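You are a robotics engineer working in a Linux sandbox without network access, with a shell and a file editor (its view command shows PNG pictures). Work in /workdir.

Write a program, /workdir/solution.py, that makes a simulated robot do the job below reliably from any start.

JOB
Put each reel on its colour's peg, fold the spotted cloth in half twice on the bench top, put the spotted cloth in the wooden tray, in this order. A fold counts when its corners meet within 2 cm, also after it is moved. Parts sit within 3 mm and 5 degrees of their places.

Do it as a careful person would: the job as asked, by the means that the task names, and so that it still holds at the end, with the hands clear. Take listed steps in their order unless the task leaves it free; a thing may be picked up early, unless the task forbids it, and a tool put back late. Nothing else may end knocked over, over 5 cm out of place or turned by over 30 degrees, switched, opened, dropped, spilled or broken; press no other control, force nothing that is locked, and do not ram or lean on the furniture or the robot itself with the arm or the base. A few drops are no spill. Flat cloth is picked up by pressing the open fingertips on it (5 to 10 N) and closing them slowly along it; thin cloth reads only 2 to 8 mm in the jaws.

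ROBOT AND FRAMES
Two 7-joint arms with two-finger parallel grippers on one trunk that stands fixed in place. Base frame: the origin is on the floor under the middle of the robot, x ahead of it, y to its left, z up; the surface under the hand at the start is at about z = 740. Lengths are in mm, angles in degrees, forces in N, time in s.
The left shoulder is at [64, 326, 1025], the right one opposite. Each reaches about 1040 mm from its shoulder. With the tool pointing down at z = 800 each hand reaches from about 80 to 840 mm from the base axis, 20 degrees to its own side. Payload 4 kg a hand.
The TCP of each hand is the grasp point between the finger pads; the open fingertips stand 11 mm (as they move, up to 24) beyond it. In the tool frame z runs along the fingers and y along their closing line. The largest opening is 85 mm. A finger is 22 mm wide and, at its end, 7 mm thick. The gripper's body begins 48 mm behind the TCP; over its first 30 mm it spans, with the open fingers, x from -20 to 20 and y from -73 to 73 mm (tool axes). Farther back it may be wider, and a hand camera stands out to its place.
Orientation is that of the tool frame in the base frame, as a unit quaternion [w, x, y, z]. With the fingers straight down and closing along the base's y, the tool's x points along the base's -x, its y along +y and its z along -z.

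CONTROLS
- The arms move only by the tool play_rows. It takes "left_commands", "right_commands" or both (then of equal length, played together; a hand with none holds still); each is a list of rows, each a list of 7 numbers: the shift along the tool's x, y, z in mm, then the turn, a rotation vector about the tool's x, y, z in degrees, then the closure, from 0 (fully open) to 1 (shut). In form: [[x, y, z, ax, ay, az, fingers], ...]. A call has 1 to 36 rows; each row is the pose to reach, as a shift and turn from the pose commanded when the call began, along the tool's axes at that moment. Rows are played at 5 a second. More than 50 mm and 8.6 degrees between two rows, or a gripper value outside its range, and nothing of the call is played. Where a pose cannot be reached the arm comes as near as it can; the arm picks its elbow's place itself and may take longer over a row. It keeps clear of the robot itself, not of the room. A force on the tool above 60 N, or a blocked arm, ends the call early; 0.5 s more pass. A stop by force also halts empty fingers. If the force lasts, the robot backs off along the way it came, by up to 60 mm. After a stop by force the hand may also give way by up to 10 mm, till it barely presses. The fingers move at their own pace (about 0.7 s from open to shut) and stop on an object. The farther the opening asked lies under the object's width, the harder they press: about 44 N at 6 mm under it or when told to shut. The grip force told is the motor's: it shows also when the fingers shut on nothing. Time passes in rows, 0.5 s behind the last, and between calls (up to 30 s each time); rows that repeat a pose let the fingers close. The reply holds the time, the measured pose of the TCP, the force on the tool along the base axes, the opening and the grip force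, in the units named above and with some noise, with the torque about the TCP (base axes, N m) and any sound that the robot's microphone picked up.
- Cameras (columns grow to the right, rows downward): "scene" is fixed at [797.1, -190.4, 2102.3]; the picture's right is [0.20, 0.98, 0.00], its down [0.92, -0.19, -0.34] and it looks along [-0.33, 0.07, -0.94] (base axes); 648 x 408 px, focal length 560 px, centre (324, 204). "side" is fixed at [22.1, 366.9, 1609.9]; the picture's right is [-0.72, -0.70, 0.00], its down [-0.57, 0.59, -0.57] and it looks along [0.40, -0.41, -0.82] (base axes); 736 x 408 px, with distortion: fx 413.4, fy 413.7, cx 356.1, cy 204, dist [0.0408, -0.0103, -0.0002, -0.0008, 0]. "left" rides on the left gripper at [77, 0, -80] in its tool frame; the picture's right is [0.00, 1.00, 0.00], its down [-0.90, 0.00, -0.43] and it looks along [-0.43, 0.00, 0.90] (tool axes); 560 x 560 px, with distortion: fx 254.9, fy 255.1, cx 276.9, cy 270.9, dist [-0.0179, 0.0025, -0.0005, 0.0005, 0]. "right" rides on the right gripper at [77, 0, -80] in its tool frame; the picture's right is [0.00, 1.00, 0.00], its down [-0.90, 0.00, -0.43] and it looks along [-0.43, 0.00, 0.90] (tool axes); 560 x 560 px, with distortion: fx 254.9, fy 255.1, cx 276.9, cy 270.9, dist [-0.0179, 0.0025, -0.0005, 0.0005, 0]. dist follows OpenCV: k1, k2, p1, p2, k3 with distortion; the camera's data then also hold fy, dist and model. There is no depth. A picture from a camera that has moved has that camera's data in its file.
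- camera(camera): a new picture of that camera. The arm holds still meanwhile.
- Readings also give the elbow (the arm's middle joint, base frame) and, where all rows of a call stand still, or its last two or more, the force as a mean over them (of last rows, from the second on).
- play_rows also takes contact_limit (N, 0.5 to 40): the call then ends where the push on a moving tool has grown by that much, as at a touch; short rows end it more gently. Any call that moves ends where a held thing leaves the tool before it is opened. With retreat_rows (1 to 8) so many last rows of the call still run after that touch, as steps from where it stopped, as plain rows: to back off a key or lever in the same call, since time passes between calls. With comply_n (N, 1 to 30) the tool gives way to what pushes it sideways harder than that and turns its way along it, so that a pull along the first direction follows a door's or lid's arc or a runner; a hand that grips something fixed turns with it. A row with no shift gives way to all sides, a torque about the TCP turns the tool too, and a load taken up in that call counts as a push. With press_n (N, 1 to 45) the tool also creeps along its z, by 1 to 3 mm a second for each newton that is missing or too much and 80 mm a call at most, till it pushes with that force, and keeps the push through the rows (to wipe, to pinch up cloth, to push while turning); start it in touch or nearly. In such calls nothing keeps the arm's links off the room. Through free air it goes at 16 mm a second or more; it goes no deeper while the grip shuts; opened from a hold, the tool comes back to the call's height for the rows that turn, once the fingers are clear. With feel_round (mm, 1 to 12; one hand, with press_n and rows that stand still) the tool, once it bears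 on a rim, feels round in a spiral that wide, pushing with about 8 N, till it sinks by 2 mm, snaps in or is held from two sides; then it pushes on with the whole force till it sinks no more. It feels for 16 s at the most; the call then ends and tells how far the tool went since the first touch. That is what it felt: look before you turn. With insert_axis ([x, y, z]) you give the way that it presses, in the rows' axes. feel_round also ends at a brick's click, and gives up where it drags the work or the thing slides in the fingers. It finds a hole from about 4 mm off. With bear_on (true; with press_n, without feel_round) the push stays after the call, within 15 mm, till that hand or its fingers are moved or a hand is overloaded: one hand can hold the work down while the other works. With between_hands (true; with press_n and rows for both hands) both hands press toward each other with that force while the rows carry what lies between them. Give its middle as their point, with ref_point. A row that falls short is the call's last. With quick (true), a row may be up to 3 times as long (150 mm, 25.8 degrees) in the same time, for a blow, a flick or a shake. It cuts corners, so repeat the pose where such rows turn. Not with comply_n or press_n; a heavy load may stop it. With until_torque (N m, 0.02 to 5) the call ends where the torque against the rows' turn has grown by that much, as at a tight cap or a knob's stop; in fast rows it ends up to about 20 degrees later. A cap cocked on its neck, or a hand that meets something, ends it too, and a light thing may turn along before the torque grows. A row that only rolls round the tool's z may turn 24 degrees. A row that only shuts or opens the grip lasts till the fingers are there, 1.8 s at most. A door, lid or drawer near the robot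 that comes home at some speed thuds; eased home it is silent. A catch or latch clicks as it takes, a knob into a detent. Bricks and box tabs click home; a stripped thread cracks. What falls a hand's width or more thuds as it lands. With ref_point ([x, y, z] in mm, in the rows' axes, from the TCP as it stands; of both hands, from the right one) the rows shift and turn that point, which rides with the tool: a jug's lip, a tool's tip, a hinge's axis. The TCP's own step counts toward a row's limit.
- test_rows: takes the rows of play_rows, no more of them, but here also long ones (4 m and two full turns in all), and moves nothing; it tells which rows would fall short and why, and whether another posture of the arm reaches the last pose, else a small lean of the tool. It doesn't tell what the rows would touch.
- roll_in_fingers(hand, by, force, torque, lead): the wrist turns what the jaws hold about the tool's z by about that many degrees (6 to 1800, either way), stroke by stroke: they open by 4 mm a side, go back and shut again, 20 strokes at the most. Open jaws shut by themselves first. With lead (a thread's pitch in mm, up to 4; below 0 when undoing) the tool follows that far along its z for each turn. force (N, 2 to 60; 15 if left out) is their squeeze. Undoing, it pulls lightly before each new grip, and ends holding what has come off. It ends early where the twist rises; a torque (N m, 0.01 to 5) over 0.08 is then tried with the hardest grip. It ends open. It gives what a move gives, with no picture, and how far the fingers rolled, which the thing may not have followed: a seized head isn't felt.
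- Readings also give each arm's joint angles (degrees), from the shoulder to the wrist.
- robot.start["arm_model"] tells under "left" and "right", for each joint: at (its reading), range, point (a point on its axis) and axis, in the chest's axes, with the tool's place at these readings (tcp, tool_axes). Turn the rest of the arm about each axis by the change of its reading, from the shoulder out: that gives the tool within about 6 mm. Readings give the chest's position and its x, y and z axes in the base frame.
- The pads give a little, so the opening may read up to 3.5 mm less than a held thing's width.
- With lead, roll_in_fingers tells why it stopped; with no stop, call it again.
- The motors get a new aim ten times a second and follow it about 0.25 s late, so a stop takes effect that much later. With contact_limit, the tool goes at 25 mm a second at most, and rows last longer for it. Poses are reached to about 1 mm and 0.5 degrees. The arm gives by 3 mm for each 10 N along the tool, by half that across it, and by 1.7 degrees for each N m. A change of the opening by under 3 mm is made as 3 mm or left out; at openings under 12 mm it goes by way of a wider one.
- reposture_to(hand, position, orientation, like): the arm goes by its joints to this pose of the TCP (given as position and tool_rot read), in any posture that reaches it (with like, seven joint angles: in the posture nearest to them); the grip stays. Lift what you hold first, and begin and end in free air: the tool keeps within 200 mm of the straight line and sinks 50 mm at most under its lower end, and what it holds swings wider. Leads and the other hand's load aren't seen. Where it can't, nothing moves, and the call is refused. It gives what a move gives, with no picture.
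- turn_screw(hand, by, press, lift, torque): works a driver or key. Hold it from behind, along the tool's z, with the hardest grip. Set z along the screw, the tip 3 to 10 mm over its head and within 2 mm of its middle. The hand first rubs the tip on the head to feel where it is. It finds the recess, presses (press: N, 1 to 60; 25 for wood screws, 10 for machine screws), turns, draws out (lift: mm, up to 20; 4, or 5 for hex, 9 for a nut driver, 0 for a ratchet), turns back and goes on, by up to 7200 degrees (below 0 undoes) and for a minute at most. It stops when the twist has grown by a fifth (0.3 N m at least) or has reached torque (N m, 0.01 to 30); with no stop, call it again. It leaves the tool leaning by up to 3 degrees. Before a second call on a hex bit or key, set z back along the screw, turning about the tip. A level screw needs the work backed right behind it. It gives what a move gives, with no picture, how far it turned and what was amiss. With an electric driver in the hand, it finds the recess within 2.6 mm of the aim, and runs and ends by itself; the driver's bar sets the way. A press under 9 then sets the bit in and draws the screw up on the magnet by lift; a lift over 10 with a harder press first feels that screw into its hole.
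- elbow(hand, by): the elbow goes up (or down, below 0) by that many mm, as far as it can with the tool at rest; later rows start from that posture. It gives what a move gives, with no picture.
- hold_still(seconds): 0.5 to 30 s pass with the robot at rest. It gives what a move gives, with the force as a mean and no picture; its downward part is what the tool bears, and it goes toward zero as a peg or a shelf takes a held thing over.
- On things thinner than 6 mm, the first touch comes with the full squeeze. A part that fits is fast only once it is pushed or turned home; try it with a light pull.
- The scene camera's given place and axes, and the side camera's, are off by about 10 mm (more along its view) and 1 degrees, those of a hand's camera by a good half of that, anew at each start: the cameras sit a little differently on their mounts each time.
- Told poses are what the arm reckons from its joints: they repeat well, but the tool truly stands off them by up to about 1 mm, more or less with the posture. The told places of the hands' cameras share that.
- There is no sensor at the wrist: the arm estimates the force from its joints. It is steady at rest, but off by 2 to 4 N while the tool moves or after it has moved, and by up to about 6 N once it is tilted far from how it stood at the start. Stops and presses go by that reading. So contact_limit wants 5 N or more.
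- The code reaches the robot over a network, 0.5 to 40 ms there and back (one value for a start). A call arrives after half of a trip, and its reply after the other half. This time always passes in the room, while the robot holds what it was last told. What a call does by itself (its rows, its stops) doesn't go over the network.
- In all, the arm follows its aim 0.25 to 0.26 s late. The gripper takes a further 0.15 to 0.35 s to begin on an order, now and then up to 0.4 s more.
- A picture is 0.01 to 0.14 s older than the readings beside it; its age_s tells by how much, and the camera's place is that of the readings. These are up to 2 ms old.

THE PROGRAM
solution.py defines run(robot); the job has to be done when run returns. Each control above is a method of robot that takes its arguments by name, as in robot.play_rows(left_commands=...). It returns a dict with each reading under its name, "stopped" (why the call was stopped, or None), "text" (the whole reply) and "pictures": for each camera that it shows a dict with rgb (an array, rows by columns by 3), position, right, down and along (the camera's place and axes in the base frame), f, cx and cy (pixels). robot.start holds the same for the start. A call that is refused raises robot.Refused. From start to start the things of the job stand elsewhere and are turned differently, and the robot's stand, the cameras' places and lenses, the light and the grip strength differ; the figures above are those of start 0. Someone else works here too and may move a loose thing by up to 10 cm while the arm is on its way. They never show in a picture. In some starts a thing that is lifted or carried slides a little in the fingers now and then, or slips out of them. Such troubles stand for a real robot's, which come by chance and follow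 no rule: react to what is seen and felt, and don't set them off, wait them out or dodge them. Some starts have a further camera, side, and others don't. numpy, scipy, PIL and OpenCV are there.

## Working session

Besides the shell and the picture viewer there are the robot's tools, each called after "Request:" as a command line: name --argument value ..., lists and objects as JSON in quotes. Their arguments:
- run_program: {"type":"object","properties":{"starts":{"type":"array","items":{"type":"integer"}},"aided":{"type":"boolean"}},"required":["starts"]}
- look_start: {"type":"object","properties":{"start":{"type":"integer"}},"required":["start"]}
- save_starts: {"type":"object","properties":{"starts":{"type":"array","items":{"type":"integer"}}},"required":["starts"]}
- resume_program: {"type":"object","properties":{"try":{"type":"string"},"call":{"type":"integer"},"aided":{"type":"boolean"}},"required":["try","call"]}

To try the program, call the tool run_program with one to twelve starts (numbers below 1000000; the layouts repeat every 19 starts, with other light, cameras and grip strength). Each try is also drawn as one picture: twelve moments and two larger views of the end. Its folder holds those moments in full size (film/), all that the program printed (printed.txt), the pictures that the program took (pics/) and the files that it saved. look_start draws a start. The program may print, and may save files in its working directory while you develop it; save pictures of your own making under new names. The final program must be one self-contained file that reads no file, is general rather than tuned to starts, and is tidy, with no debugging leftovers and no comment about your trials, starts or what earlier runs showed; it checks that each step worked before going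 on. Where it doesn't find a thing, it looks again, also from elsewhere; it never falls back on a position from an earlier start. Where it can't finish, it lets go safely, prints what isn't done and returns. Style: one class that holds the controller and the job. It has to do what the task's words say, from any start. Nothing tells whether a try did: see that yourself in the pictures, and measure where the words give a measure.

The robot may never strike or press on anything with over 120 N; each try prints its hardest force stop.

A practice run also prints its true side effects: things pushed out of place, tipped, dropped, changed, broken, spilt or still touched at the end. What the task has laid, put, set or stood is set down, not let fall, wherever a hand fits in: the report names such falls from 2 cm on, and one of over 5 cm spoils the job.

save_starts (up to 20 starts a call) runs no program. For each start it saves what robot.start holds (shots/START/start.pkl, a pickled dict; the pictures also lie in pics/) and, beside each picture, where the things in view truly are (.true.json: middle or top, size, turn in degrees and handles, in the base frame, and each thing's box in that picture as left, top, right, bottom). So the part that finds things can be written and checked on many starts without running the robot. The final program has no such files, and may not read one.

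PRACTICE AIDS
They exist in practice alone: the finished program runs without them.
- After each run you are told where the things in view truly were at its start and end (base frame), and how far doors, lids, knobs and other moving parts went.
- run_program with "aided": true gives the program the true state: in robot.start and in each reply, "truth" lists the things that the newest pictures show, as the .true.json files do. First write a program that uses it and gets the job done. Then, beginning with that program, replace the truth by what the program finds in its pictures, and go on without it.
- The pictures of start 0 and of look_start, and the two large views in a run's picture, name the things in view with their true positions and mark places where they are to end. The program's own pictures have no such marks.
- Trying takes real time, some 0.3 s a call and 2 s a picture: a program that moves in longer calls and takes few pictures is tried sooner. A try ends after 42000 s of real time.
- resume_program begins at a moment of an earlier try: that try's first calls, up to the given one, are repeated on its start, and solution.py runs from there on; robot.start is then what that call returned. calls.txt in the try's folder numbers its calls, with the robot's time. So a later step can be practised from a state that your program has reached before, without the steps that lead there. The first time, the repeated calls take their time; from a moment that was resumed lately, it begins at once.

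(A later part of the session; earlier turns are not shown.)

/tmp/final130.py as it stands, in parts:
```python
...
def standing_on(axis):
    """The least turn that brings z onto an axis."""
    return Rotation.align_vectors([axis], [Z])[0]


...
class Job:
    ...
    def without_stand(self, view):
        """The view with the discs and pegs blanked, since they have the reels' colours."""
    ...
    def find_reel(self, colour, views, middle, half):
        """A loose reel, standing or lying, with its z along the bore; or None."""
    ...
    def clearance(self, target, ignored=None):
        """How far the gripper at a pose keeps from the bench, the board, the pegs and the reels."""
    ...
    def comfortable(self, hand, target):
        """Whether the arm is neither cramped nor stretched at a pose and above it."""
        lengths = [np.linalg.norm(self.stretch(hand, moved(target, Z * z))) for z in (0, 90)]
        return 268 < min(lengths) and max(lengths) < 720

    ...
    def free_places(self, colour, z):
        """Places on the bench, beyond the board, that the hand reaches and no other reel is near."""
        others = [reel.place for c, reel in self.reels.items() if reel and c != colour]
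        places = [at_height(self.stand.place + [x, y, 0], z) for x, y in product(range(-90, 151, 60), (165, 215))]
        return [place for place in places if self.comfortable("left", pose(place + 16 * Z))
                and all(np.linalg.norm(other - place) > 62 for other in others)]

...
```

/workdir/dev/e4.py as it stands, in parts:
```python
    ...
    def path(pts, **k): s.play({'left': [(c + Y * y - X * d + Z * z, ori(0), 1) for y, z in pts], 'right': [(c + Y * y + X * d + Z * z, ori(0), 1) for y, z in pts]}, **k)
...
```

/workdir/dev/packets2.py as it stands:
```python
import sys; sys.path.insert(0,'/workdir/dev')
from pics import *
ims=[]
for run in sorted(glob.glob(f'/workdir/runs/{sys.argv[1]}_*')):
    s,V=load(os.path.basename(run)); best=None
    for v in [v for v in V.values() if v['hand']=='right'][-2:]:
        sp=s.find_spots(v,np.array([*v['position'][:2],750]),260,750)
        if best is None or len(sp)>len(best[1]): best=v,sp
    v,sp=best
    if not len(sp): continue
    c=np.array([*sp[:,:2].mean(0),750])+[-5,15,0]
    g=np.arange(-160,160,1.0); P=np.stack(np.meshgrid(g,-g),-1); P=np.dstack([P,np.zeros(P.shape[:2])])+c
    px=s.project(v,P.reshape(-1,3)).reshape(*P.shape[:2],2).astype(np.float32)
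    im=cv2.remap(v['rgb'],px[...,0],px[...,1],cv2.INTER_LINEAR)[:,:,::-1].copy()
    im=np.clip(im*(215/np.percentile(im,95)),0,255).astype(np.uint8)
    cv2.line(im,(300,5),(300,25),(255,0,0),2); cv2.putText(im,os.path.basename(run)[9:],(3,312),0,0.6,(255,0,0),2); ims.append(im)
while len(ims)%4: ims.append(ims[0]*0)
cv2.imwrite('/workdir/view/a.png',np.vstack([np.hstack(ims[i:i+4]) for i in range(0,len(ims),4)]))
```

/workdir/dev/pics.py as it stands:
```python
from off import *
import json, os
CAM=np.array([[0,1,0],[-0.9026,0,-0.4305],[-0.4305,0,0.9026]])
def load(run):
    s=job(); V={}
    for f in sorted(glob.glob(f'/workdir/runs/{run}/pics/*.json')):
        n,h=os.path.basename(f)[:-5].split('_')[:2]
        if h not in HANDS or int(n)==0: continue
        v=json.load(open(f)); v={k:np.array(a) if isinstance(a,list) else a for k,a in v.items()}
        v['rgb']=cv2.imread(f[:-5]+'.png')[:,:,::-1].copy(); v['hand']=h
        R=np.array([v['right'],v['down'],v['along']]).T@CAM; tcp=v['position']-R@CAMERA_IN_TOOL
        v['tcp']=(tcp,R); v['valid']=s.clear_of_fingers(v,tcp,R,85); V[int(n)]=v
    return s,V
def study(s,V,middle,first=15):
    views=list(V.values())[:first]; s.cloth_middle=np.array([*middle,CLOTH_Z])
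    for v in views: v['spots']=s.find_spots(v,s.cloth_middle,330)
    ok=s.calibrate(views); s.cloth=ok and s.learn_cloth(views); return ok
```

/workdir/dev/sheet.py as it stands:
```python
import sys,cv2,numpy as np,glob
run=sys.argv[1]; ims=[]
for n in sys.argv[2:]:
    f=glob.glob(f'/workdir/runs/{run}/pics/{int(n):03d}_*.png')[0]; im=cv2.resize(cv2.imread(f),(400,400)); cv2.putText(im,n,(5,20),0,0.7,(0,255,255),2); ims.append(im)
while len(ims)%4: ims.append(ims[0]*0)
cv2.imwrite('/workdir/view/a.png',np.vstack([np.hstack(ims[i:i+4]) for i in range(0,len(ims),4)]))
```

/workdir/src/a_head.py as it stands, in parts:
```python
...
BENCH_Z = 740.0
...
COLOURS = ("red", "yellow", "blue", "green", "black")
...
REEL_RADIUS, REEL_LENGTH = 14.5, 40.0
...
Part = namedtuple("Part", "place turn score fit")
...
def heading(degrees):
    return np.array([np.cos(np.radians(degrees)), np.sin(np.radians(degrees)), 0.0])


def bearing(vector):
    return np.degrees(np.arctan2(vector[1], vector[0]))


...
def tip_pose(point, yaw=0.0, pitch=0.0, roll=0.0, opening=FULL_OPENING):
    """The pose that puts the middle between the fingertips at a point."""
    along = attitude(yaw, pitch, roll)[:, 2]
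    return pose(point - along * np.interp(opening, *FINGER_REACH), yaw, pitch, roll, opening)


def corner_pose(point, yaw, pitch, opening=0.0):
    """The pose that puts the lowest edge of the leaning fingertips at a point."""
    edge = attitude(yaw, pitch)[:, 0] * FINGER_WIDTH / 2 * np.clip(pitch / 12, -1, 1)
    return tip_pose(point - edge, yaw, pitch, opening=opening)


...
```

Request:
run_program --starts '[192,194,196,197,198,201,202,203,205,206,207,208]'

```text
start 192: the program ran to its end; ended at 598 s after 422 calls; force stops 0; side effects: none; picture: runs/130_start192/film.png
truly, at the start (base frame, mm): red waxed thread reel middle [485.0, 145.0, 769.0], turned -90.0 degrees; yellow waxed thread reel middle [603.0, 145.0, 769.0], turned -90.0 degrees; blue waxed thread reel middle [363.0, 168.0, 769.0], turned 84.0 degrees; green waxed thread reel middle [375.0, 111.0, 769.0], turned -101.0 degrees; black waxed thread reel middle [437.0, 156.0, 769.0], turned -53.0 degrees; spotted cloth middle [536.0, -180.0, 741.0], its own corners [[422.0, 33.0, 756.0], [350.0, -319.0, 741.0], [641.0, -385.0, 741.0], [714.0, -32.0, 742.0]], 100% lying open; bench top top [685.0, -255.0, 740.0], turned -90.0 degrees; sewing tray top [494.0, -509.0, 745.0], turned -94.0 degrees; reel board middle [485.0, 100.0, 747.0], turned -90.0 degrees; reel stand middle [485.0, 60.0, 771.0], turned -90.0 degrees; wooden tray middle [494.0, -509.0, 752.0], turned -94.0 degrees
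truly, at the end (base frame, mm): red waxed thread reel middle [386.0, 59.0, 783.0], turned -120.0 degrees; yellow waxed thread reel middle [436.0, 59.0, 783.0], turned -90.0 degrees; blue waxed thread reel middle [485.0, 59.0, 783.0], turned 149.0 degrees; green waxed thread reel middle [534.0, 59.0, 783.0], turned -32.0 degrees; black waxed thread reel middle [583.0, 59.0, 783.0], turned -21.0 degrees; spotted cloth middle [497.0, -510.0, 750.0], its own corners [[420.0, -419.0, 748.0], [423.0, -431.0, 752.0], [424.0, -430.0, 746.0], [428.0, -429.0, 747.0]], 27% lying open; bench top top [685.0, -255.0, 740.0], turned -90.0 degrees; sewing tray top [494.0, -509.0, 745.0], turned -94.0 degrees; wooden tray middle [494.0, -509.0, 752.0], turned -94.0 degrees; reel stand middle [485.0, 60.0, 771.0], turned -90.0 degrees; reel board middle [485.0, 100.0, 747.0], turned -90.0 degrees; teal t-shirt middle [679.0, -746.0, 772.0], its own corners (two of the hem, then the upper outer ends) [[592.0, -753.0, 742.0], [664.0, -741.0, 741.0], [724.0, -844.0, 741.0], [620.0, -670.0, 741.0]], the middle of its top edge [766.0, -769.0, 742.0], 21% lying open
Trying again: the red reel slipped out of the fingers.
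Trying again: the black reel slipped out of the fingers.
Done.

start 194: the program ran to its end; ended at 574 s after 394 calls; force stops 0; side effects: none; picture: runs/130_start194/film.png
truly, at the start (base frame, mm): red waxed thread reel middle [382.0, 173.0, 769.0], turned 170.0 degrees; yellow waxed thread reel middle [562.0, 138.0, 754.0], turned 91.0 degrees; blue waxed thread reel middle [313.0, 222.0, 754.0], turned 1.0 degrees; green waxed thread reel middle [332.0, 139.0, 769.0], turned 77.0 degrees; black waxed thread reel middle [225.0, 161.0, 760.0], turned 166.0 degrees; spotted cloth middle [420.0, -163.0, 741.0], its own corners [[348.0, 64.0, 750.0], [211.0, -265.0, 741.0], [485.0, -387.0, 741.0], [620.0, -51.0, 742.0]], 100% lying open; bench top top [585.0, -255.0, 740.0], turned -90.0 degrees; sewing tray top [351.0, -516.0, 745.0], turned -89.0 degrees; reel board middle [385.0, 100.0, 747.0], turned -90.0 degrees; reel stand middle [385.0, 56.0, 775.0], turned -89.0 degrees; wooden tray middle [351.0, -516.0, 752.0], turned -89.0 degrees
truly, at the end (base frame, mm): red waxed thread reel middle [287.0, 63.0, 783.0], turned 169.0 degrees; yellow waxed thread reel middle [336.0, 63.0, 783.0], turned 46.0 degrees; blue waxed thread reel middle [385.0, 64.0, 783.0], turned 86.0 degrees; green waxed thread reel middle [434.0, 64.0, 783.0], turned 88.0 degrees; black waxed thread reel middle [483.0, 64.0, 783.0], turned 166.0 degrees; spotted cloth middle [344.0, -518.0, 750.0], its own corners [[261.0, -434.0, 748.0], [264.0, -448.0, 752.0], [261.0, -445.0, 746.0], [266.0, -444.0, 747.0]], 27% lying open; bench top top [585.0, -255.0, 740.0], turned -90.0 degrees; sewing tray top [351.0, -516.0, 745.0], turned -89.0 degrees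; wooden tray middle [351.0, -516.0, 752.0], turned -89.0 degrees; reel stand middle [385.0, 63.0, 771.0], turned -89.0 degrees; reel board middle [384.0, 103.0, 747.0], turned -89.0 degrees; teal t-shirt middle [579.0, -746.0, 772.0], its own corners (two of the hem, then the upper outer ends) [[491.0, -754.0, 742.0], [564.0, -741.0, 741.0], [624.0, -844.0, 741.0], [520.0, -670.0, 741.0]], the middle of its top edge [666.0, -769.0, 742.0], 21% lying open
Done.

start 196: the program ran to its end; ended at 470 s after 336 calls; force stops 0; side effects: none; picture: runs/130_start196/film.png
truly, at the start (base frame, mm): red waxed thread reel middle [439.0, 184.0, 769.0], turned -25.0 degrees; yellow waxed thread reel middle [553.0, 145.0, 769.0], turned -90.0 degrees; blue waxed thread reel middle [304.0, 109.0, 769.0], turned 94.0 degrees; green waxed thread reel middle [272.0, 217.0, 754.0], turned 14.0 degrees; black waxed thread reel middle [412.0, 125.0, 769.0], turned 111.0 degrees; spotted cloth middle [511.0, -200.0, 741.0], its own corners [[408.0, 19.0, 752.0], [318.0, -330.0, 741.0], [607.0, -412.0, 741.0], [696.0, -61.0, 742.0]], 100% lying open; bench top top [635.0, -255.0, 740.0], turned -90.0 degrees; sewing tray top [445.0, -515.0, 745.0], turned -90.0 degrees; reel stand middle [435.0, 60.0, 771.0], turned -90.0 degrees; reel board middle [435.0, 100.0, 747.0], turned -90.0 degrees; wooden tray middle [445.0, -515.0, 752.0], turned -90.0 degrees
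truly, at the end (base frame, mm): red waxed thread reel middle [336.0, 61.0, 783.0], turned -26.0 degrees; yellow waxed thread reel middle [385.0, 61.0, 783.0], turned -90.0 degrees; blue waxed thread reel middle [434.0, 61.0, 783.0], turned 124.0 degrees; green waxed thread reel middle [483.0, 61.0, 783.0], turned -5.0 degrees; black waxed thread reel middle [532.0, 61.0, 783.0], turned 141.0 degrees; spotted cloth middle [450.0, -520.0, 750.0], its own corners [[369.0, -430.0, 749.0], [371.0, -445.0, 752.0], [371.0, -442.0, 746.0], [378.0, -442.0, 748.0]], 27% lying open; bench top top [635.0, -255.0, 740.0], turned -90.0 degrees; sewing tray top [445.0, -515.0, 745.0], turned -90.0 degrees; wooden tray middle [445.0, -515.0, 752.0], turned -90.0 degrees; reel stand middle [434.0, 61.0, 771.0], turned -90.0 degrees; reel board middle [435.0, 100.0, 747.0], turned -90.0 degrees; teal t-shirt middle [629.0, -746.0, 772.0], its own corners (two of the hem, then the upper outer ends) [[542.0, -753.0, 742.0], [614.0, -741.0, 741.0], [674.0, -844.0, 741.0], [570.0, -670.0, 741.0]], the middle of its top edge [716.0, -769.0, 742.0], 21% lying open
Done.

start 197: the program ran to its end; ended at 393 s after 316 calls; force stops 0; side effects: none; picture: runs/130_start197/film.png
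truly, at the start (base frame, mm): red waxed thread reel middle [440.0, 265.0, 754.0], turned -6.0 degrees; yellow waxed thread reel middle [528.0, 189.0, 769.0], turned -165.0 degrees; blue waxed thread reel middle [279.0, 239.0, 760.0], turned 156.0 degrees; green waxed thread reel middle [381.0, 263.0, 754.0], turned 176.0 degrees; black waxed thread reel middle [426.0, 162.0, 769.0], turned 82.0 degrees; spotted cloth middle [489.0, -204.0, 744.0], its own corners [[398.0, 21.0, 741.0], [292.0, -326.0, 742.0], [571.0, -411.0, 746.0], [681.0, -77.0, 742.0]], 100% lying open; bench top top [635.0, -205.0, 740.0], turned -90.0 degrees; sewing tray top [470.0, -455.0, 745.0], turned -87.0 degrees; reel board middle [435.0, 150.0, 747.0], turned -90.0 degrees; reel stand middle [435.0, 110.0, 771.0], turned -90.0 degrees; wooden tray middle [470.0, -455.0, 752.0], turned -87.0 degrees
truly, at the end (base frame, mm): red waxed thread reel middle [337.0, 110.0, 783.0], turned -54.0 degrees; yellow waxed thread reel middle [386.0, 110.0, 783.0], turned 155.0 degrees; blue waxed thread reel middle [435.0, 110.0, 783.0], turned 155.0 degrees; green waxed thread reel middle [484.0, 110.0, 783.0], turned 146.0 degrees; black waxed thread reel middle [390.0, 153.0, 764.0], turned 101.0 degrees; spotted cloth middle [489.0, -204.0, 744.0], its own corners [[398.0, 21.0, 741.0], [292.0, -326.0, 742.0], [571.0, -411.0, 746.0], [681.0, -77.0, 742.0]], 100% lying open; bench top top [635.0, -205.0, 740.0], turned -90.0 degrees; sewing tray top [470.0, -455.0, 745.0], turned -87.0 degrees; reel stand middle [435.0, 110.0, 771.0], turned -90.0 degrees; reel board middle [435.0, 150.0, 747.0], turned -90.0 degrees; wooden tray middle [470.0, -455.0, 752.0], turned -87.0 degrees; teal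 t-shirt middle [629.0, -696.0, 772.0], its own corners (two of the hem, then the upper outer ends) [[541.0, -704.0, 742.0], [614.0, -691.0, 741.0], [674.0, -794.0, 741.0], [570.0, -620.0, 741.0]], the middle of its top edge [716.0, -719.0, 742.0], 21% lying open
Trying again: the black reel slipped out of the fingers.
Trying again: no room for the hand.
Trying again: the green reel slipped out of the fingers.
Trying again: no room for the hand.
Trying again: no room for the hand.
Trying again: no room for the hand.
Trying again: no room for the hand.
Trying again: no room for the hand.
Trying again: no room for the hand.
Trying again: no room for the hand.
Trying again: no room for the hand.
Trying again: no room for the hand.
Trying again: no room for the hand.
Trying again: no room for the hand.
Stopped: not all reels are on their pegs. Not done: the reels on their pegs, the cloth folded twice, the cloth in the tray.

start 198: the program ran to its end; ended at 514 s after 355 calls; force stops 0; side effects: none; picture: runs/130_start198/film.png
truly, at the start (base frame, mm): red waxed thread reel middle [442.0, 280.0, 769.0], turned 138.0 degrees; yellow waxed thread reel middle [602.0, 228.0, 754.0], turned -92.0 degrees; blue waxed thread reel middle [254.0, 270.0, 754.0], turned 96.0 degrees; green waxed thread reel middle [343.0, 266.0, 769.0], turned -67.0 degrees; black waxed thread reel middle [520.0, 238.0, 769.0], turned -38.0 degrees; spotted cloth middle [524.0, -117.0, 741.0], its own corners [[456.0, 114.0, 748.0], [314.0, -216.0, 742.0], [590.0, -321.0, 772.0], [728.0, -9.0, 742.0]], 100% lying open; bench top top [635.0, -155.0, 740.0], turned -90.0 degrees; sewing tray top [437.0, -403.0, 745.0], turned -102.0 degrees; reel board middle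 [435.0, 200.0, 747.0], turned -90.0 degrees; reel stand middle [435.0, 160.0, 771.0], turned -90.0 degrees; wooden tray middle [437.0, -403.0, 752.0], turned -102.0 degrees
truly, at the end (base frame, mm): red waxed thread reel middle [337.0, 161.0, 783.0], turned 136.0 degrees; yellow waxed thread reel middle [387.0, 160.0, 783.0], turned -75.0 degrees; blue waxed thread reel middle [436.0, 161.0, 783.0], turned -173.0 degrees; green waxed thread reel middle [484.0, 161.0, 783.0], turned -67.0 degrees; black waxed thread reel middle [533.0, 161.0, 783.0], turned -39.0 degrees; spotted cloth middle [435.0, -407.0, 749.0], its own corners [[370.0, -306.0, 749.0], [371.0, -319.0, 752.0], [374.0, -314.0, 746.0], [379.0, -314.0, 747.0]], 27% lying open; bench top top [635.0, -155.0, 740.0], turned -90.0 degrees; sewing tray top [437.0, -403.0, 745.0], turned -102.0 degrees; wooden tray middle [437.0, -403.0, 752.0], turned -102.0 degrees; reel stand middle [436.0, 161.0, 771.0], turned -90.0 degrees; reel board middle [435.0, 200.0, 747.0], turned -90.0 degrees; teal t-shirt middle [629.0, -646.0, 772.0], its own corners (two of the hem, then the upper outer ends) [[542.0, -653.0, 742.0], [614.0, -641.0, 741.0], [674.0, -744.0, 741.0], [570.0, -570.0, 741.0]], the middle of its top edge [716.0, -669.0, 742.0], 21% lying open
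Done.

start 201: the program ran to its end; ended at 504 s after 348 calls; force stops 0; side effects: none; picture: runs/130_start201/film.png
truly, at the start (base frame, mm): red waxed thread reel middle [594.0, 208.0, 760.0], turned -68.0 degrees; yellow waxed thread reel middle [595.0, 116.0, 760.0], turned -104.0 degrees; blue waxed thread reel middle [256.0, 176.0, 754.0], turned -81.0 degrees; green waxed thread reel middle [276.0, 131.0, 760.0], turned -98.0 degrees; black waxed thread reel middle [451.0, 188.0, 769.0], turned -44.0 degrees; spotted cloth middle [455.0, -145.0, 741.0], its own corners [[301.0, 44.0, 741.0], [300.0, -319.0, 741.0], [600.0, -328.0, 741.0], [601.0, 35.0, 742.0]], 100% lying open; bench top top [635.0, -205.0, 740.0], turned -90.0 degrees; sewing tray top [404.0, -511.0, 745.0], turned -89.0 degrees; reel stand middle [435.0, 110.0, 771.0], turned -90.0 degrees; reel board middle [435.0, 150.0, 747.0], turned -90.0 degrees
truly, at the end (base frame, mm): red waxed thread reel middle [336.0, 110.0, 783.0], turned -69.0 degrees; yellow waxed thread reel middle [385.0, 109.0, 783.0], turned -104.0 degrees; blue waxed thread reel middle [435.0, 110.0, 783.0], turned -97.0 degrees; green waxed thread reel middle [484.0, 109.0, 783.0], turned -58.0 degrees; black waxed thread reel middle [533.0, 109.0, 783.0], turned -45.0 degrees; spotted cloth middle [409.0, -516.0, 750.0], its own corners [[325.0, -430.0, 749.0], [327.0, -445.0, 752.0], [330.0, -440.0, 746.0], [335.0, -440.0, 748.0]], 27% lying open; bench top top [635.0, -205.0, 740.0], turned -90.0 degrees; sewing tray top [404.0, -511.0, 745.0], turned -89.0 degrees; wooden tray middle [404.0, -511.0, 752.0], turned -89.0 degrees; reel stand middle [435.0, 110.0, 771.0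], turned -90.0 degrees; reel board middle [435.0, 150.0, 747.0], turned -90.0 degrees; teal t-shirt middle [629.0, -696.0, 772.0], its own corners (two of the hem, then the upper outer ends) [[541.0, -704.0, 742.0], [614.0, -691.0, 741.0], [674.0, -794.0, 741.0], [570.0, -620.0, 741.0]], the middle of its top edge [716.0, -719.0, 742.0], 21% lying open
Done.

start 202: the program ran to its end; ended at 494 s after 339 calls; force stops 0; side effects: none; picture: runs/130_start202/film.png
truly, at the start (base frame, mm): red waxed thread reel middle [264.0, 166.0, 769.0], turned 9.0 degrees; yellow waxed thread reel middle [512.0, 160.0, 769.0], turned -104.0 degrees; blue waxed thread reel middle [276.0, 222.0, 769.0], turned 127.0 degrees; green waxed thread reel middle [414.0, 178.0, 769.0], turned 33.0 degrees; black waxed thread reel middle [387.0, 274.0, 754.0], turned -4.0 degrees; spotted cloth middle [454.0, -183.0, 741.0], its own corners [[326.0, 25.0, 741.0], [277.0, -335.0, 741.0], [574.0, -383.0, 741.0], [622.0, -24.0, 742.0]], 100% lying open; bench top top [585.0, -205.0, 740.0], turned -90.0 degrees; sewing tray top [357.0, -503.0, 745.0], turned -88.0 degrees; reel stand middle [385.0, 110.0, 771.0], turned -90.0 degrees; reel board middle [385.0, 150.0, 747.0], turned -90.0 degrees
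truly, at the end (base frame, mm): red waxed thread reel middle [288.0, 110.0, 783.0], turned 69.0 degrees; yellow waxed thread reel middle [336.0, 110.0, 783.0], turned -145.0 degrees; blue waxed thread reel middle [386.0, 111.0, 783.0], turned 128.0 degrees; green waxed thread reel middle [434.0, 111.0, 783.0], turned 33.0 degrees; black waxed thread reel middle [484.0, 111.0, 783.0], turned -55.0 degrees; spotted cloth middle [356.0, -504.0, 749.0], its own corners [[275.0, -416.0, 749.0], [277.0, -429.0, 752.0], [279.0, -426.0, 746.0], [283.0, -426.0, 748.0]], 27% lying open; bench top top [585.0, -205.0, 740.0], turned -90.0 degrees; sewing tray top [357.0, -503.0, 745.0], turned -88.0 degrees; wooden tray middle [357.0, -503.0, 752.0], turned -88.0 degrees; reel stand middle [386.0, 111.0, 771.0], turned -90.0 degrees; reel board middle [385.0, 150.0, 747.0], turned -90.0 degrees; teal t-shirt middle [579.0, -696.0, 772.0], its own corners (two of the hem, then the upper outer ends) [[492.0, -703.0, 742.0], [564.0, -691.0, 741.0], [624.0, -794.0, 741.0], [520.0, -620.0, 741.0]], the middle of its top edge [666.0, -719.0, 742.0], 21% lying open
Done.

start 203: the program ran to its end; ended at 450 s after 327 calls; force stops 0; side effects: none; picture: runs/130_start203/film.png
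truly, at the start (base frame, mm): red waxed thread reel middle [540.0, 95.0, 769.0], turned -34.0 degrees; yellow waxed thread reel middle [603.0, 95.0, 769.0], turned -90.0 degrees; blue waxed thread reel middle [367.0, 95.0, 769.0], turned -90.0 degrees; green waxed thread reel middle [442.0, 128.0, 769.0], turned 178.0 degrees; black waxed thread reel middle [644.0, 41.0, 760.0], turned 107.0 degrees; spotted cloth middle [553.0, -245.0, 741.0], its own corners [[476.0, -17.0, 758.0], [346.0, -352.0, 741.0], [623.0, -467.0, 741.0], [753.0, -130.0, 742.0]], 100% lying open; bench top top [685.0, -305.0, 740.0], turned -90.0 degrees; sewing tray top [441.0, -555.0, 745.0], turned -94.0 degrees; reel stand middle [485.0, 10.0, 771.0], turned -90.0 degrees; reel board middle [485.0, 50.0, 747.0], turned -90.0 degrees
truly, at the end (base frame, mm): red waxed thread reel middle [387.0, 9.0, 783.0], turned -35.0 degrees; yellow waxed thread reel middle [436.0, 9.0, 783.0], turned -89.0 degrees; blue waxed thread reel middle [485.0, 10.0, 783.0], turned -90.0 degrees; green waxed thread reel middle [534.0, 9.0, 783.0], turned 179.0 degrees; black waxed thread reel middle [583.0, 9.0, 783.0], turned 107.0 degrees; spotted cloth middle [448.0, -563.0, 749.0], its own corners [[366.0, -475.0, 750.0], [369.0, -489.0, 752.0], [371.0, -485.0, 746.0], [375.0, -484.0, 748.0]], 27% lying open; bench top top [685.0, -305.0, 740.0], turned -90.0 degrees; sewing tray top [441.0, -555.0, 745.0], turned -94.0 degrees; wooden tray middle [441.0, -555.0, 752.0], turned -94.0 degrees; reel stand middle [485.0, 10.0, 771.0], turned -90.0 degrees; reel board middle [485.0, 50.0, 747.0], turned -90.0 degrees; teal t-shirt middle [679.0, -796.0, 772.0], its own corners (two of the hem, then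 the upper outer ends) [[592.0, -803.0, 742.0], [664.0, -791.0, 741.0], [725.0, -894.0, 741.0], [620.0, -720.0, 741.0]], the middle of its top edge [766.0, -819.0, 742.0], 21% lying open
Done.

start 205: the program ran to its end; ended at 479 s after 331 calls; force stops 0; side effects: none; picture: runs/130_start205/film.png
truly, at the start (base frame, mm): red waxed thread reel middle [535.0, 245.0, 769.0], turned -90.0 degrees; yellow waxed thread reel middle [579.0, 317.0, 755.0], turned -11.0 degrees; blue waxed thread reel middle [427.0, 211.0, 769.0], turned -176.0 degrees; green waxed thread reel middle [480.0, 211.0, 769.0], turned 164.0 degrees; black waxed thread reel middle [666.0, 222.0, 769.0], turned -171.0 degrees; spotted cloth middle [588.0, -108.0, 741.0], its own corners [[496.0, 115.0, 751.0], [390.0, -228.0, 741.0], [673.0, -324.0, 741.0], [779.0, 21.0, 742.0]], 100% lying open; bench top top [735.0, -155.0, 740.0], turned -90.0 degrees; sewing tray top [512.0, -425.0, 745.0], turned -93.0 degrees; reel stand middle [535.0, 160.0, 771.0], turned -90.0 degrees; reel board middle [535.0, 200.0, 747.0], turned -90.0 degrees; wooden tray middle [512.0, -425.0, 752.0], turned -93.0 degrees
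truly, at the end (base frame, mm): red waxed thread reel middle [437.0, 161.0, 783.0], turned -90.0 degrees; yellow waxed thread reel middle [486.0, 160.0, 783.0], turned 5.0 degrees; blue waxed thread reel middle [535.0, 161.0, 783.0], turned -105.0 degrees; green waxed thread reel middle [584.0, 160.0, 783.0], turned 114.0 degrees; black waxed thread reel middle [633.0, 160.0, 783.0], turned -171.0 degrees; spotted cloth middle [511.0, -434.0, 749.0], its own corners [[426.0, -349.0, 749.0], [431.0, -363.0, 753.0], [428.0, -358.0, 746.0], [434.0, -359.0, 748.0]], 27% lying open; bench top top [735.0, -155.0, 740.0], turned -90.0 degrees; sewing tray top [512.0, -425.0, 745.0], turned -93.0 degrees; wooden tray middle [512.0, -425.0, 752.0], turned -93.0 degrees; reel stand middle [535.0, 161.0, 771.0], turned -90.0 degrees; reel board middle [535.0, 200.0, 747.0], turned -90.0 degrees; teal t-shirt middle [729.0, -646.0, 772.0], its own corners (two of the hem, then the upper outer ends) [[642.0, -653.0, 742.0], [714.0, -641.0, 741.0], [774.0, -744.0, 741.0], [670.0, -570.0, 741.0]], the middle of its top edge [816.0, -669.0, 742.0], 21% lying open
Done.

start 206: the program ran to its end; ended at 579 s after 404 calls; force stops 0; side effects: none; picture: runs/130_start206/film.png
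truly, at the start (base frame, mm): red waxed thread reel middle [348.0, 177.0, 769.0], turned -172.0 degrees; yellow waxed thread reel middle [552.0, 195.0, 769.0], turned -90.0 degrees; blue waxed thread reel middle [261.0, 112.0, 754.0], turned -81.0 degrees; green waxed thread reel middle [359.0, 271.0, 754.0], turned -21.0 degrees; black waxed thread reel middle [427.0, 198.0, 769.0], turned 152.0 degrees; spotted cloth middle [478.0, -113.0, 741.0], its own corners [[398.0, 112.0, 750.0], [274.0, -221.0, 741.0], [552.0, -334.0, 741.0], [675.0, 7.0, 742.0]], 100% lying open; bench top top [635.0, -205.0, 740.0], turned -90.0 degrees; sewing tray top [408.0, -497.0, 745.0], turned -89.0 degrees; reel board middle [435.0, 150.0, 747.0], turned -90.0 degrees; reel stand middle [435.0, 105.0, 775.0], turned -90.0 degrees; wooden tray middle [408.0, -497.0, 752.0], turned -89.0 degrees
truly, at the end (base frame, mm): red waxed thread reel middle [336.0, 112.0, 783.0], turned -166.0 degrees; yellow waxed thread reel middle [385.0, 112.0, 783.0], turned -100.0 degrees; blue waxed thread reel middle [435.0, 112.0, 783.0], turned -144.0 degrees; green waxed thread reel middle [483.0, 111.0, 783.0], turned 45.0 degrees; black waxed thread reel middle [533.0, 112.0, 783.0], turned 152.0 degrees; spotted cloth middle [411.0, -499.0, 750.0], its own corners [[325.0, -419.0, 749.0], [328.0, -431.0, 752.0], [322.0, -425.0, 746.0], [332.0, -427.0, 748.0]], 27% lying open; bench top top [635.0, -205.0, 740.0], turned -90.0 degrees; sewing tray top [408.0, -497.0, 745.0], turned -89.0 degrees; wooden tray middle [408.0, -497.0, 752.0], turned -89.0 degrees; reel stand middle [434.0, 111.0, 771.0], turned -90.0 degrees; reel board middle [435.0, 151.0, 747.0], turned -90.0 degrees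; teal t-shirt middle [629.0, -696.0, 772.0], its own corners (two of the hem, then the upper outer ends) [[542.0, -703.0, 742.0], [614.0, -691.0, 741.0], [674.0, -794.0, 741.0], [570.0, -620.0, 741.0]], the middle of its top edge [716.0, -719.0, 742.0], 21% lying open
Done.

start 207: the program ran to its end; ended at 527 s after 375 calls; force stops 0; side effects: none; picture: runs/130_start207/film.png
truly, at the start (base frame, mm): red waxed thread reel middle [691.0, 1.0, 760.0], turned 29.0 degrees; yellow waxed thread reel middle [698.0, 137.0, 754.0], turned 93.0 degrees; blue waxed thread reel middle [401.0, 176.0, 769.0], turned -104.0 degrees; green waxed thread reel middle [451.0, 117.0, 769.0], turned 136.0 degrees; black waxed thread reel middle [468.0, 211.0, 754.0], turned 176.0 degrees; spotted cloth middle [559.0, -215.0, 741.0], its own corners [[484.0, 15.0, 750.0], [352.0, -320.0, 741.0], [628.0, -437.0, 741.0], [759.0, -100.0, 742.0]], 100% lying open; bench top top [735.0, -255.0, 740.0], turned -90.0 degrees; sewing tray top [507.0, -560.0, 745.0], turned -87.0 degrees; reel stand middle [535.0, 60.0, 771.0], turned -90.0 degrees; reel board middle [535.0, 100.0, 747.0], turned -90.0 degrees; wooden tray middle [507.0, -560.0, 752.0], turned -87.0 degrees
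truly, at the end (base frame, mm): red waxed thread reel middle [437.0, 60.0, 783.0], turned 20.0 degrees; yellow waxed thread reel middle [486.0, 60.0, 783.0], turned 15.0 degrees; blue waxed thread reel middle [535.0, 60.0, 783.0], turned -104.0 degrees; green waxed thread reel middle [584.0, 60.0, 783.0], turned 165.0 degrees; black waxed thread reel middle [633.0, 60.0, 783.0], turned 98.0 degrees; spotted cloth middle [511.0, -566.0, 750.0], its own corners [[423.0, -483.0, 749.0], [427.0, -495.0, 752.0], [428.0, -496.0, 746.0], [434.0, -494.0, 748.0]], 27% lying open; bench top top [735.0, -255.0, 740.0], turned -90.0 degrees; sewing tray top [507.0, -560.0, 745.0], turned -87.0 degrees; wooden tray middle [507.0, -560.0, 752.0], turned -87.0 degrees; reel stand middle [535.0, 60.0, 771.0], turned -90.0 degrees; reel board middle [535.0, 100.0, 747.0], turned -90.0 degrees; teal t-shirt middle [729.0, -746.0, 772.0], its own corners (two of the hem, then the upper outer ends) [[642.0, -753.0, 742.0], [714.0, -741.0, 741.0], [774.0, -844.0, 741.0], [670.0, -670.0, 741.0]], the middle of its top edge [816.0, -769.0, 742.0], 21% lying open
Trying again: the green reel slipped out of the fingers.
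Trying again: the green reel slipped out of the fingers.
Done.

start 208: the program ran to its end; ended at 472 s after 331 calls; force stops 0; side effects: none; picture: runs/130_start208/film.png
truly, at the start (base frame, mm): red waxed thread reel middle [535.0, 95.0, 769.0], turned -90.0 degrees; yellow waxed thread reel middle [538.0, 173.0, 754.0], turned -1.0 degrees; blue waxed thread reel middle [379.0, 146.0, 760.0], turned 69.0 degrees; green waxed thread reel middle [647.0, 77.0, 769.0], turned -173.0 degrees; black waxed thread reel middle [459.0, 117.0, 769.0], turned -6.0 degrees; spotted cloth middle [526.0, -290.0, 742.0], its own corners [[465.0, -55.0, 741.0], [313.0, -384.0, 740.0], [586.0, -471.0, 795.0], [733.0, -188.0, 742.0]], 100% lying open; bench top top [735.0, -305.0, 740.0], turned -90.0 degrees; sewing tray top [497.0, -576.0, 745.0], turned -95.0 degrees; reel board middle [535.0, 50.0, 747.0], turned -90.0 degrees; reel stand middle [535.0, 10.0, 771.0], turned -90.0 degrees
truly, at the end (base frame, mm): red waxed thread reel middle [436.0, 10.0, 783.0], turned -90.0 degrees; yellow waxed thread reel middle [485.0, 10.0, 783.0], turned -24.0 degrees; blue waxed thread reel middle [534.0, 10.0, 783.0], turned 72.0 degrees; green waxed thread reel middle [583.0, 10.0, 783.0], turned -172.0 degrees; black waxed thread reel middle [633.0, 10.0, 783.0], turned -6.0 degrees; spotted cloth middle [488.0, -574.0, 750.0], its own corners [[411.0, -483.0, 749.0], [414.0, -497.0, 752.0], [413.0, -491.0, 746.0], [418.0, -492.0, 748.0]], 27% lying open; bench top top [735.0, -305.0, 740.0], turned -90.0 degrees; sewing tray top [497.0, -576.0, 745.0], turned -95.0 degrees; wooden tray middle [497.0, -576.0, 752.0], turned -95.0 degrees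; reel stand middle [534.0, 10.0, 771.0], turned -90.0 degrees; reel board middle [535.0, 50.0, 747.0], turned -90.0 degrees; teal t-shirt middle [729.0, -796.0, 772.0], its own corners (two of the hem, then the upper outer ends) [[642.0, -803.0, 742.0], [714.0, -791.0, 741.0], [775.0, -894.0, 741.0], [670.0, -720.0, 741.0]], the middle of its top edge [816.0, -819.0, 742.0], 21% lying open
Done.
```

```bash
cd /workdir; cmp solution.py /tmp/final130.py && echo same; python3 dev/packets2.py 130
```

```text
same
```

View /workdir/view/a.png

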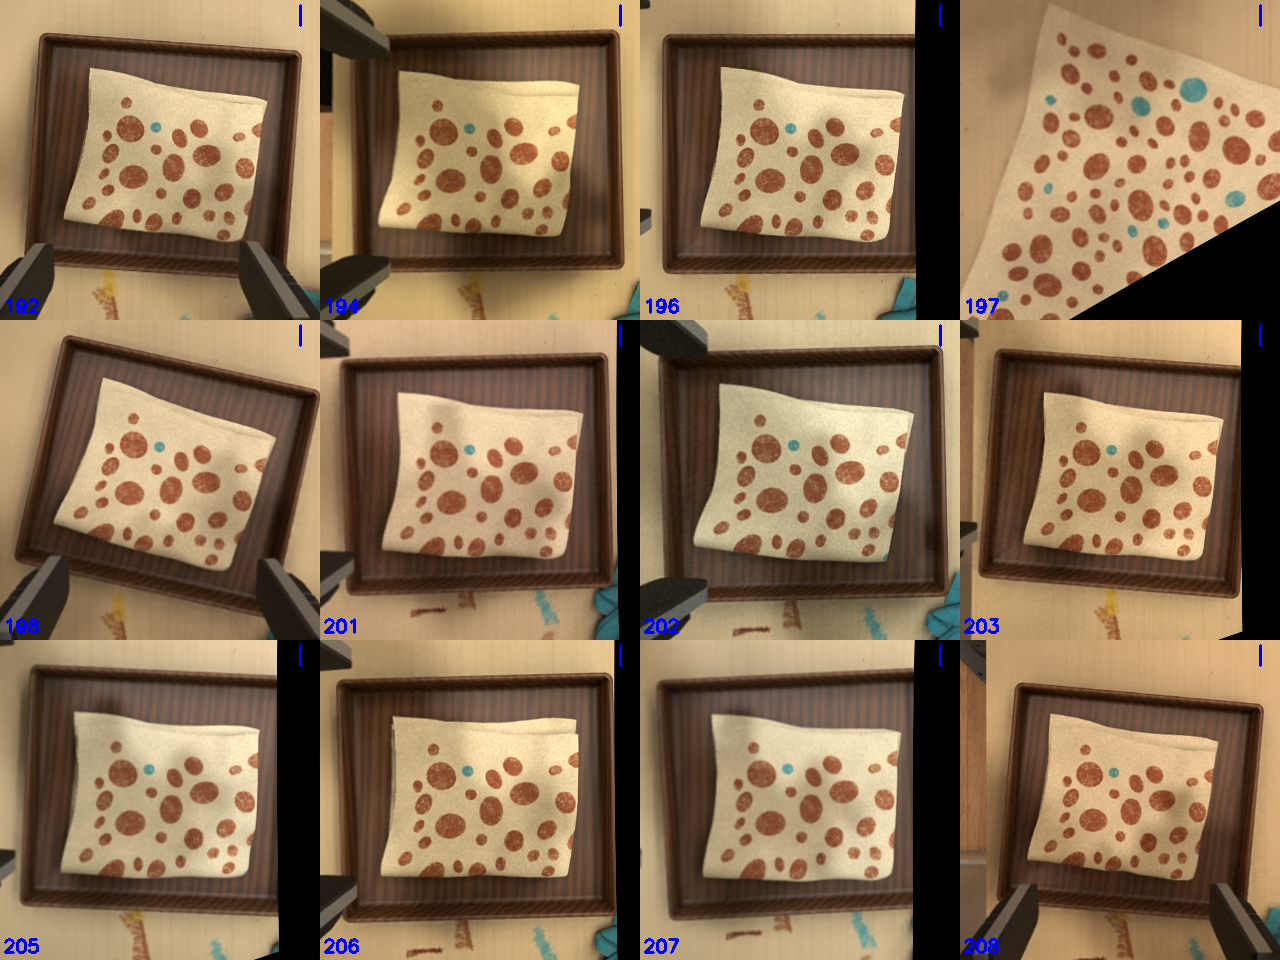

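```bash
cd /workdir; ls runs/130_start197/pics | grep left.png | tr '\n' ' '; n=$(ls runs/130_start197/pics | grep left.png | tail -3 | cut -d_ -f1 | tr '\n' ' '); python3 dev/sheet.py 130_start197 $n | tail -3; cat -n runs/130_start197/calls.txt | sed -n 80,130p | awk '{print $2,$3,$5}' | tr '\n' ';'
```

```text
000_left.png 042_left.png 046_left.png 049_left.png 052_left.png 056_left.png 059_left.png 063_left.png 066_left.png 070_left.png 073_left.png 077_left.png 080_left.png 084_left.png 087_left.png 091_left.png 096_left.png 106_left.png 110_left.png 113_left.png 118_left.png 141_left.png 158_left.png 173_left.png 187_left.png 190_left.png 193_left.png 198_left.png 208_left.png 211_left.png 214_left.png 219_left.png 233_left.png 236_left.png 240_left.png 244_left.png 259_left.png 262_left.png 265_left.png 269_left.png 272_left.png 275_left.png 278_left.png 281_left.png 285_left.png 288_left.png 291_left.png 294_left.png 297_left.png 300_left.png 304_left.png 307_left.png 310_left.png 313_left.png 316_left.png 319_left.png 323_left.png 326_left.png 329_left.png 332_left.png 335_left.png 338_left.png 342_left.png 345_left.png 348_left.png 351_left.png 354_left.png 80 92.4 play_rows;81 93.5 play_rows;82 93.5 camera;83 94.7 play_rows;84 96.9 play_rows;85 97.8 play_rows;86 97.8 test_rows;87 99.2 play_rows;88 99.9 play_rows;89 99.9 test_rows;90 101.7 play_rows;91 101.7 camera;92 101.7 test_rows;93 105.2 play_rows;94 105.2 camera;95 105.3 test_rows;96 108.8 play_rows;97 108.8 camera;98 112.4 test_rows;99 115.7 play_rows;100 116.9 play_rows;101 116.9 camera;102 118.0 play_rows;103 120.3 play_rows;104 121.8 play_rows;105 121.8 test_rows;106 124.8 play_rows;107 125.7 play_rows;108 128.3 play_rows;109 129.1 play_rows;110 130.0 play_rows;111 131.2 play_rows;112 131.9 play_rows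;113 132.8 play_rows;114 136.6 play_rows;115 137.9 play_rows;116 139.1 play_rows;117 139.2 test_rows;118 139.9 play_rows;119 141.7 play_rows;120 142.8 play_rows;121 142.8 camera;122 144.0 play_rows;123 146.2 play_rows;124 147.1 play_rows;125 147.2 test_rows;126 150.8 play_rows;127 151.7 play_rows;128 156.7 play_rows;129 158.0 play_rows;130 159.3 play_rows;
```

View /workdir/view/a.png

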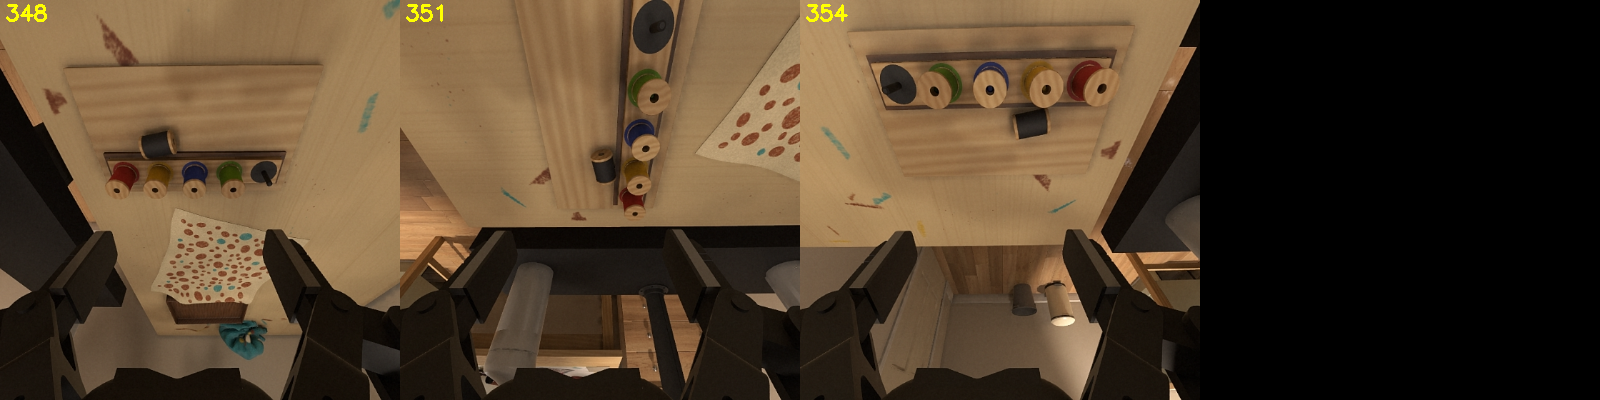

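```bash
cd /workdir; cat > dev/t_room.py <<'EOF'
import sys; sys.path.insert(0,'/workdir/dev')
from pics import *
s,V=load('130_start197'); s.shoulder={'left':np.array([64,326,1025.])}
s.stand=Part(np.array([435,110,763.3]),Rotation.identity(),0,0); s.seated=list(COLOURS[:4]); 
views=[s.without_stand(V[k]) for k in (348,351,354)]
r=s.find_reel('black',views,s.stand.place+70*Y,260); print(r.place, r.turn.apply(Z), r.fit)
for name,reel in (('seen',r),('true',Part(np.array([390,153,763.5]),standing_on(heading(11)),0,0))):
    s.reels={'black':reel}
    for yaw in (bearing(reel.turn.apply(Z)) + np.array([90, 270]) + 40) % 360 - 40:
        print(name, round(yaw), [(p, s.comfortable('left',g), round(s.clearance(g,'black'),1)) for p in (0,-15,15,-30,30) for g in [corner_pose(reel.place-5*Z,yaw,p,54)]])
P=[p for p in s.free_places('black', BENCH_Z+REEL_RADIUS) if p[1]>s.stand.place[1]+200]
print([(p.tolist(), s.comfortable('left',tip_pose(p-5*Z,180,opening=54)), round(s.clearance(tip_pose(p-5*Z,180,opening=54),'black'),1)) for p in P])
EOF
python3 dev/t_room.py
```

```text
[544.9 116.5 750.9] [-0.3  0.7  0.6] 0.41956168915372305
seen 205 [(0, np.True_, np.float64(0.5)), (-15, np.True_, np.float64(0.1)), (15, np.True_, np.float64(0.4)), (-30, np.True_, np.float64(0.3)), (30, np.True_, np.float64(0.2))]
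seen 25 [(0, np.True_, np.float64(0.5)), (-15, np.True_, np.float64(0.4)), (15, np.True_, np.float64(0.1)), (-30, np.True_, np.float64(0.2)), (30, np.True_, np.float64(0.0))]
true 101 [(0, np.True_, np.float64(0.0)), (-15, np.True_, np.float64(0.9)), (15, np.True_, np.float64(0.0)), (-30, np.True_, np.float64(4.6)), (30, np.True_, np.float64(0.0))]
true 281 [(0, np.True_, np.float64(0.0)), (-15, np.True_, np.float64(0.0)), (15, np.True_, np.float64(0.9)), (-30, np.True_, np.float64(0.0)), (30, np.True_, np.float64(4.6))]
[([345.0, 325.0, 754.5], np.True_, np.float64(13.5)), ([405.0, 325.0, 754.5], np.True_, np.float64(13.5)), ([465.0, 325.0, 754.5], np.True_, np.float64(13.5)), ([525.0, 325.0, 754.5], np.True_, np.float64(13.5)), ([585.0, 325.0, 754.5], np.True_, np.float64(13.5))]
```

```bash
cd /workdir; cat src/e_survey.py | sed -n 1,200p | grep -n "def \|calibrate" ; cat > dev/t_room2.py <<'EOF'
import sys; sys.path.insert(0,'/workdir/dev')
from pics import *
for run,mid,stand,sets in (('130_start197',(489,-204),(435,110),[(106,110,113),(187,190,193),(348,351,354)]),('124_start156',(420,-163),(385,63),[(345,348,351),(495,498,501)])):
    s,V=load(run); s.shoulder={'left':np.array([64,326,1025.])}; study(s,V,mid)
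    s.stand=Part(np.array([*stand,763.3]),Rotation.identity(),0,0)
    for ks in sets:
        views=[s.without_stand(V[k]) for k in ks]
        r=s.find_reel('black',views,s.stand.place+70*Y,260); print(run,ks, r and (r.place, r.turn.apply(Z), round(r.fit,2), round(r.score)))
EOF
python3 dev/t_room2.py
```

```text
4:    def park(self, hand):
13:    def find_cloth(self):
22:    def study_cloth(self):
23:        """Look at the flat cloth from all sides with both hands: this calibrates the cameras and measures it."""
34:            self.cloth = self.calibrate(views) and self.learn_cloth(views)
130_start197 (106, 110, 113) (array([389.7, 153.1, 763.5]), array([ 1. ,  0.2, -0. ]), np.float64(0.77), 2495)
130_start197 (187, 190, 193) (array([389.5, 152.8, 763.5]), array([1. , 0.2, 0. ]), np.float64(0.79), 2543)
130_start197 (348, 351, 354) (array([389.5, 153.1, 763.5]), array([ 1. ,  0.2, -0. ]), np.float64(0.8), 2567)
124_start156 (345, 348, 351) (array([291.2,  71.2, 783.6]), array([0.3, 0.3, 0.9]), np.float64(0.32), 284)
124_start156 (495, 498, 501) (array([438.3,  53.3, 780.6]), array([ 0. , -0.5,  0.8]), np.float64(0.3), 140)
```

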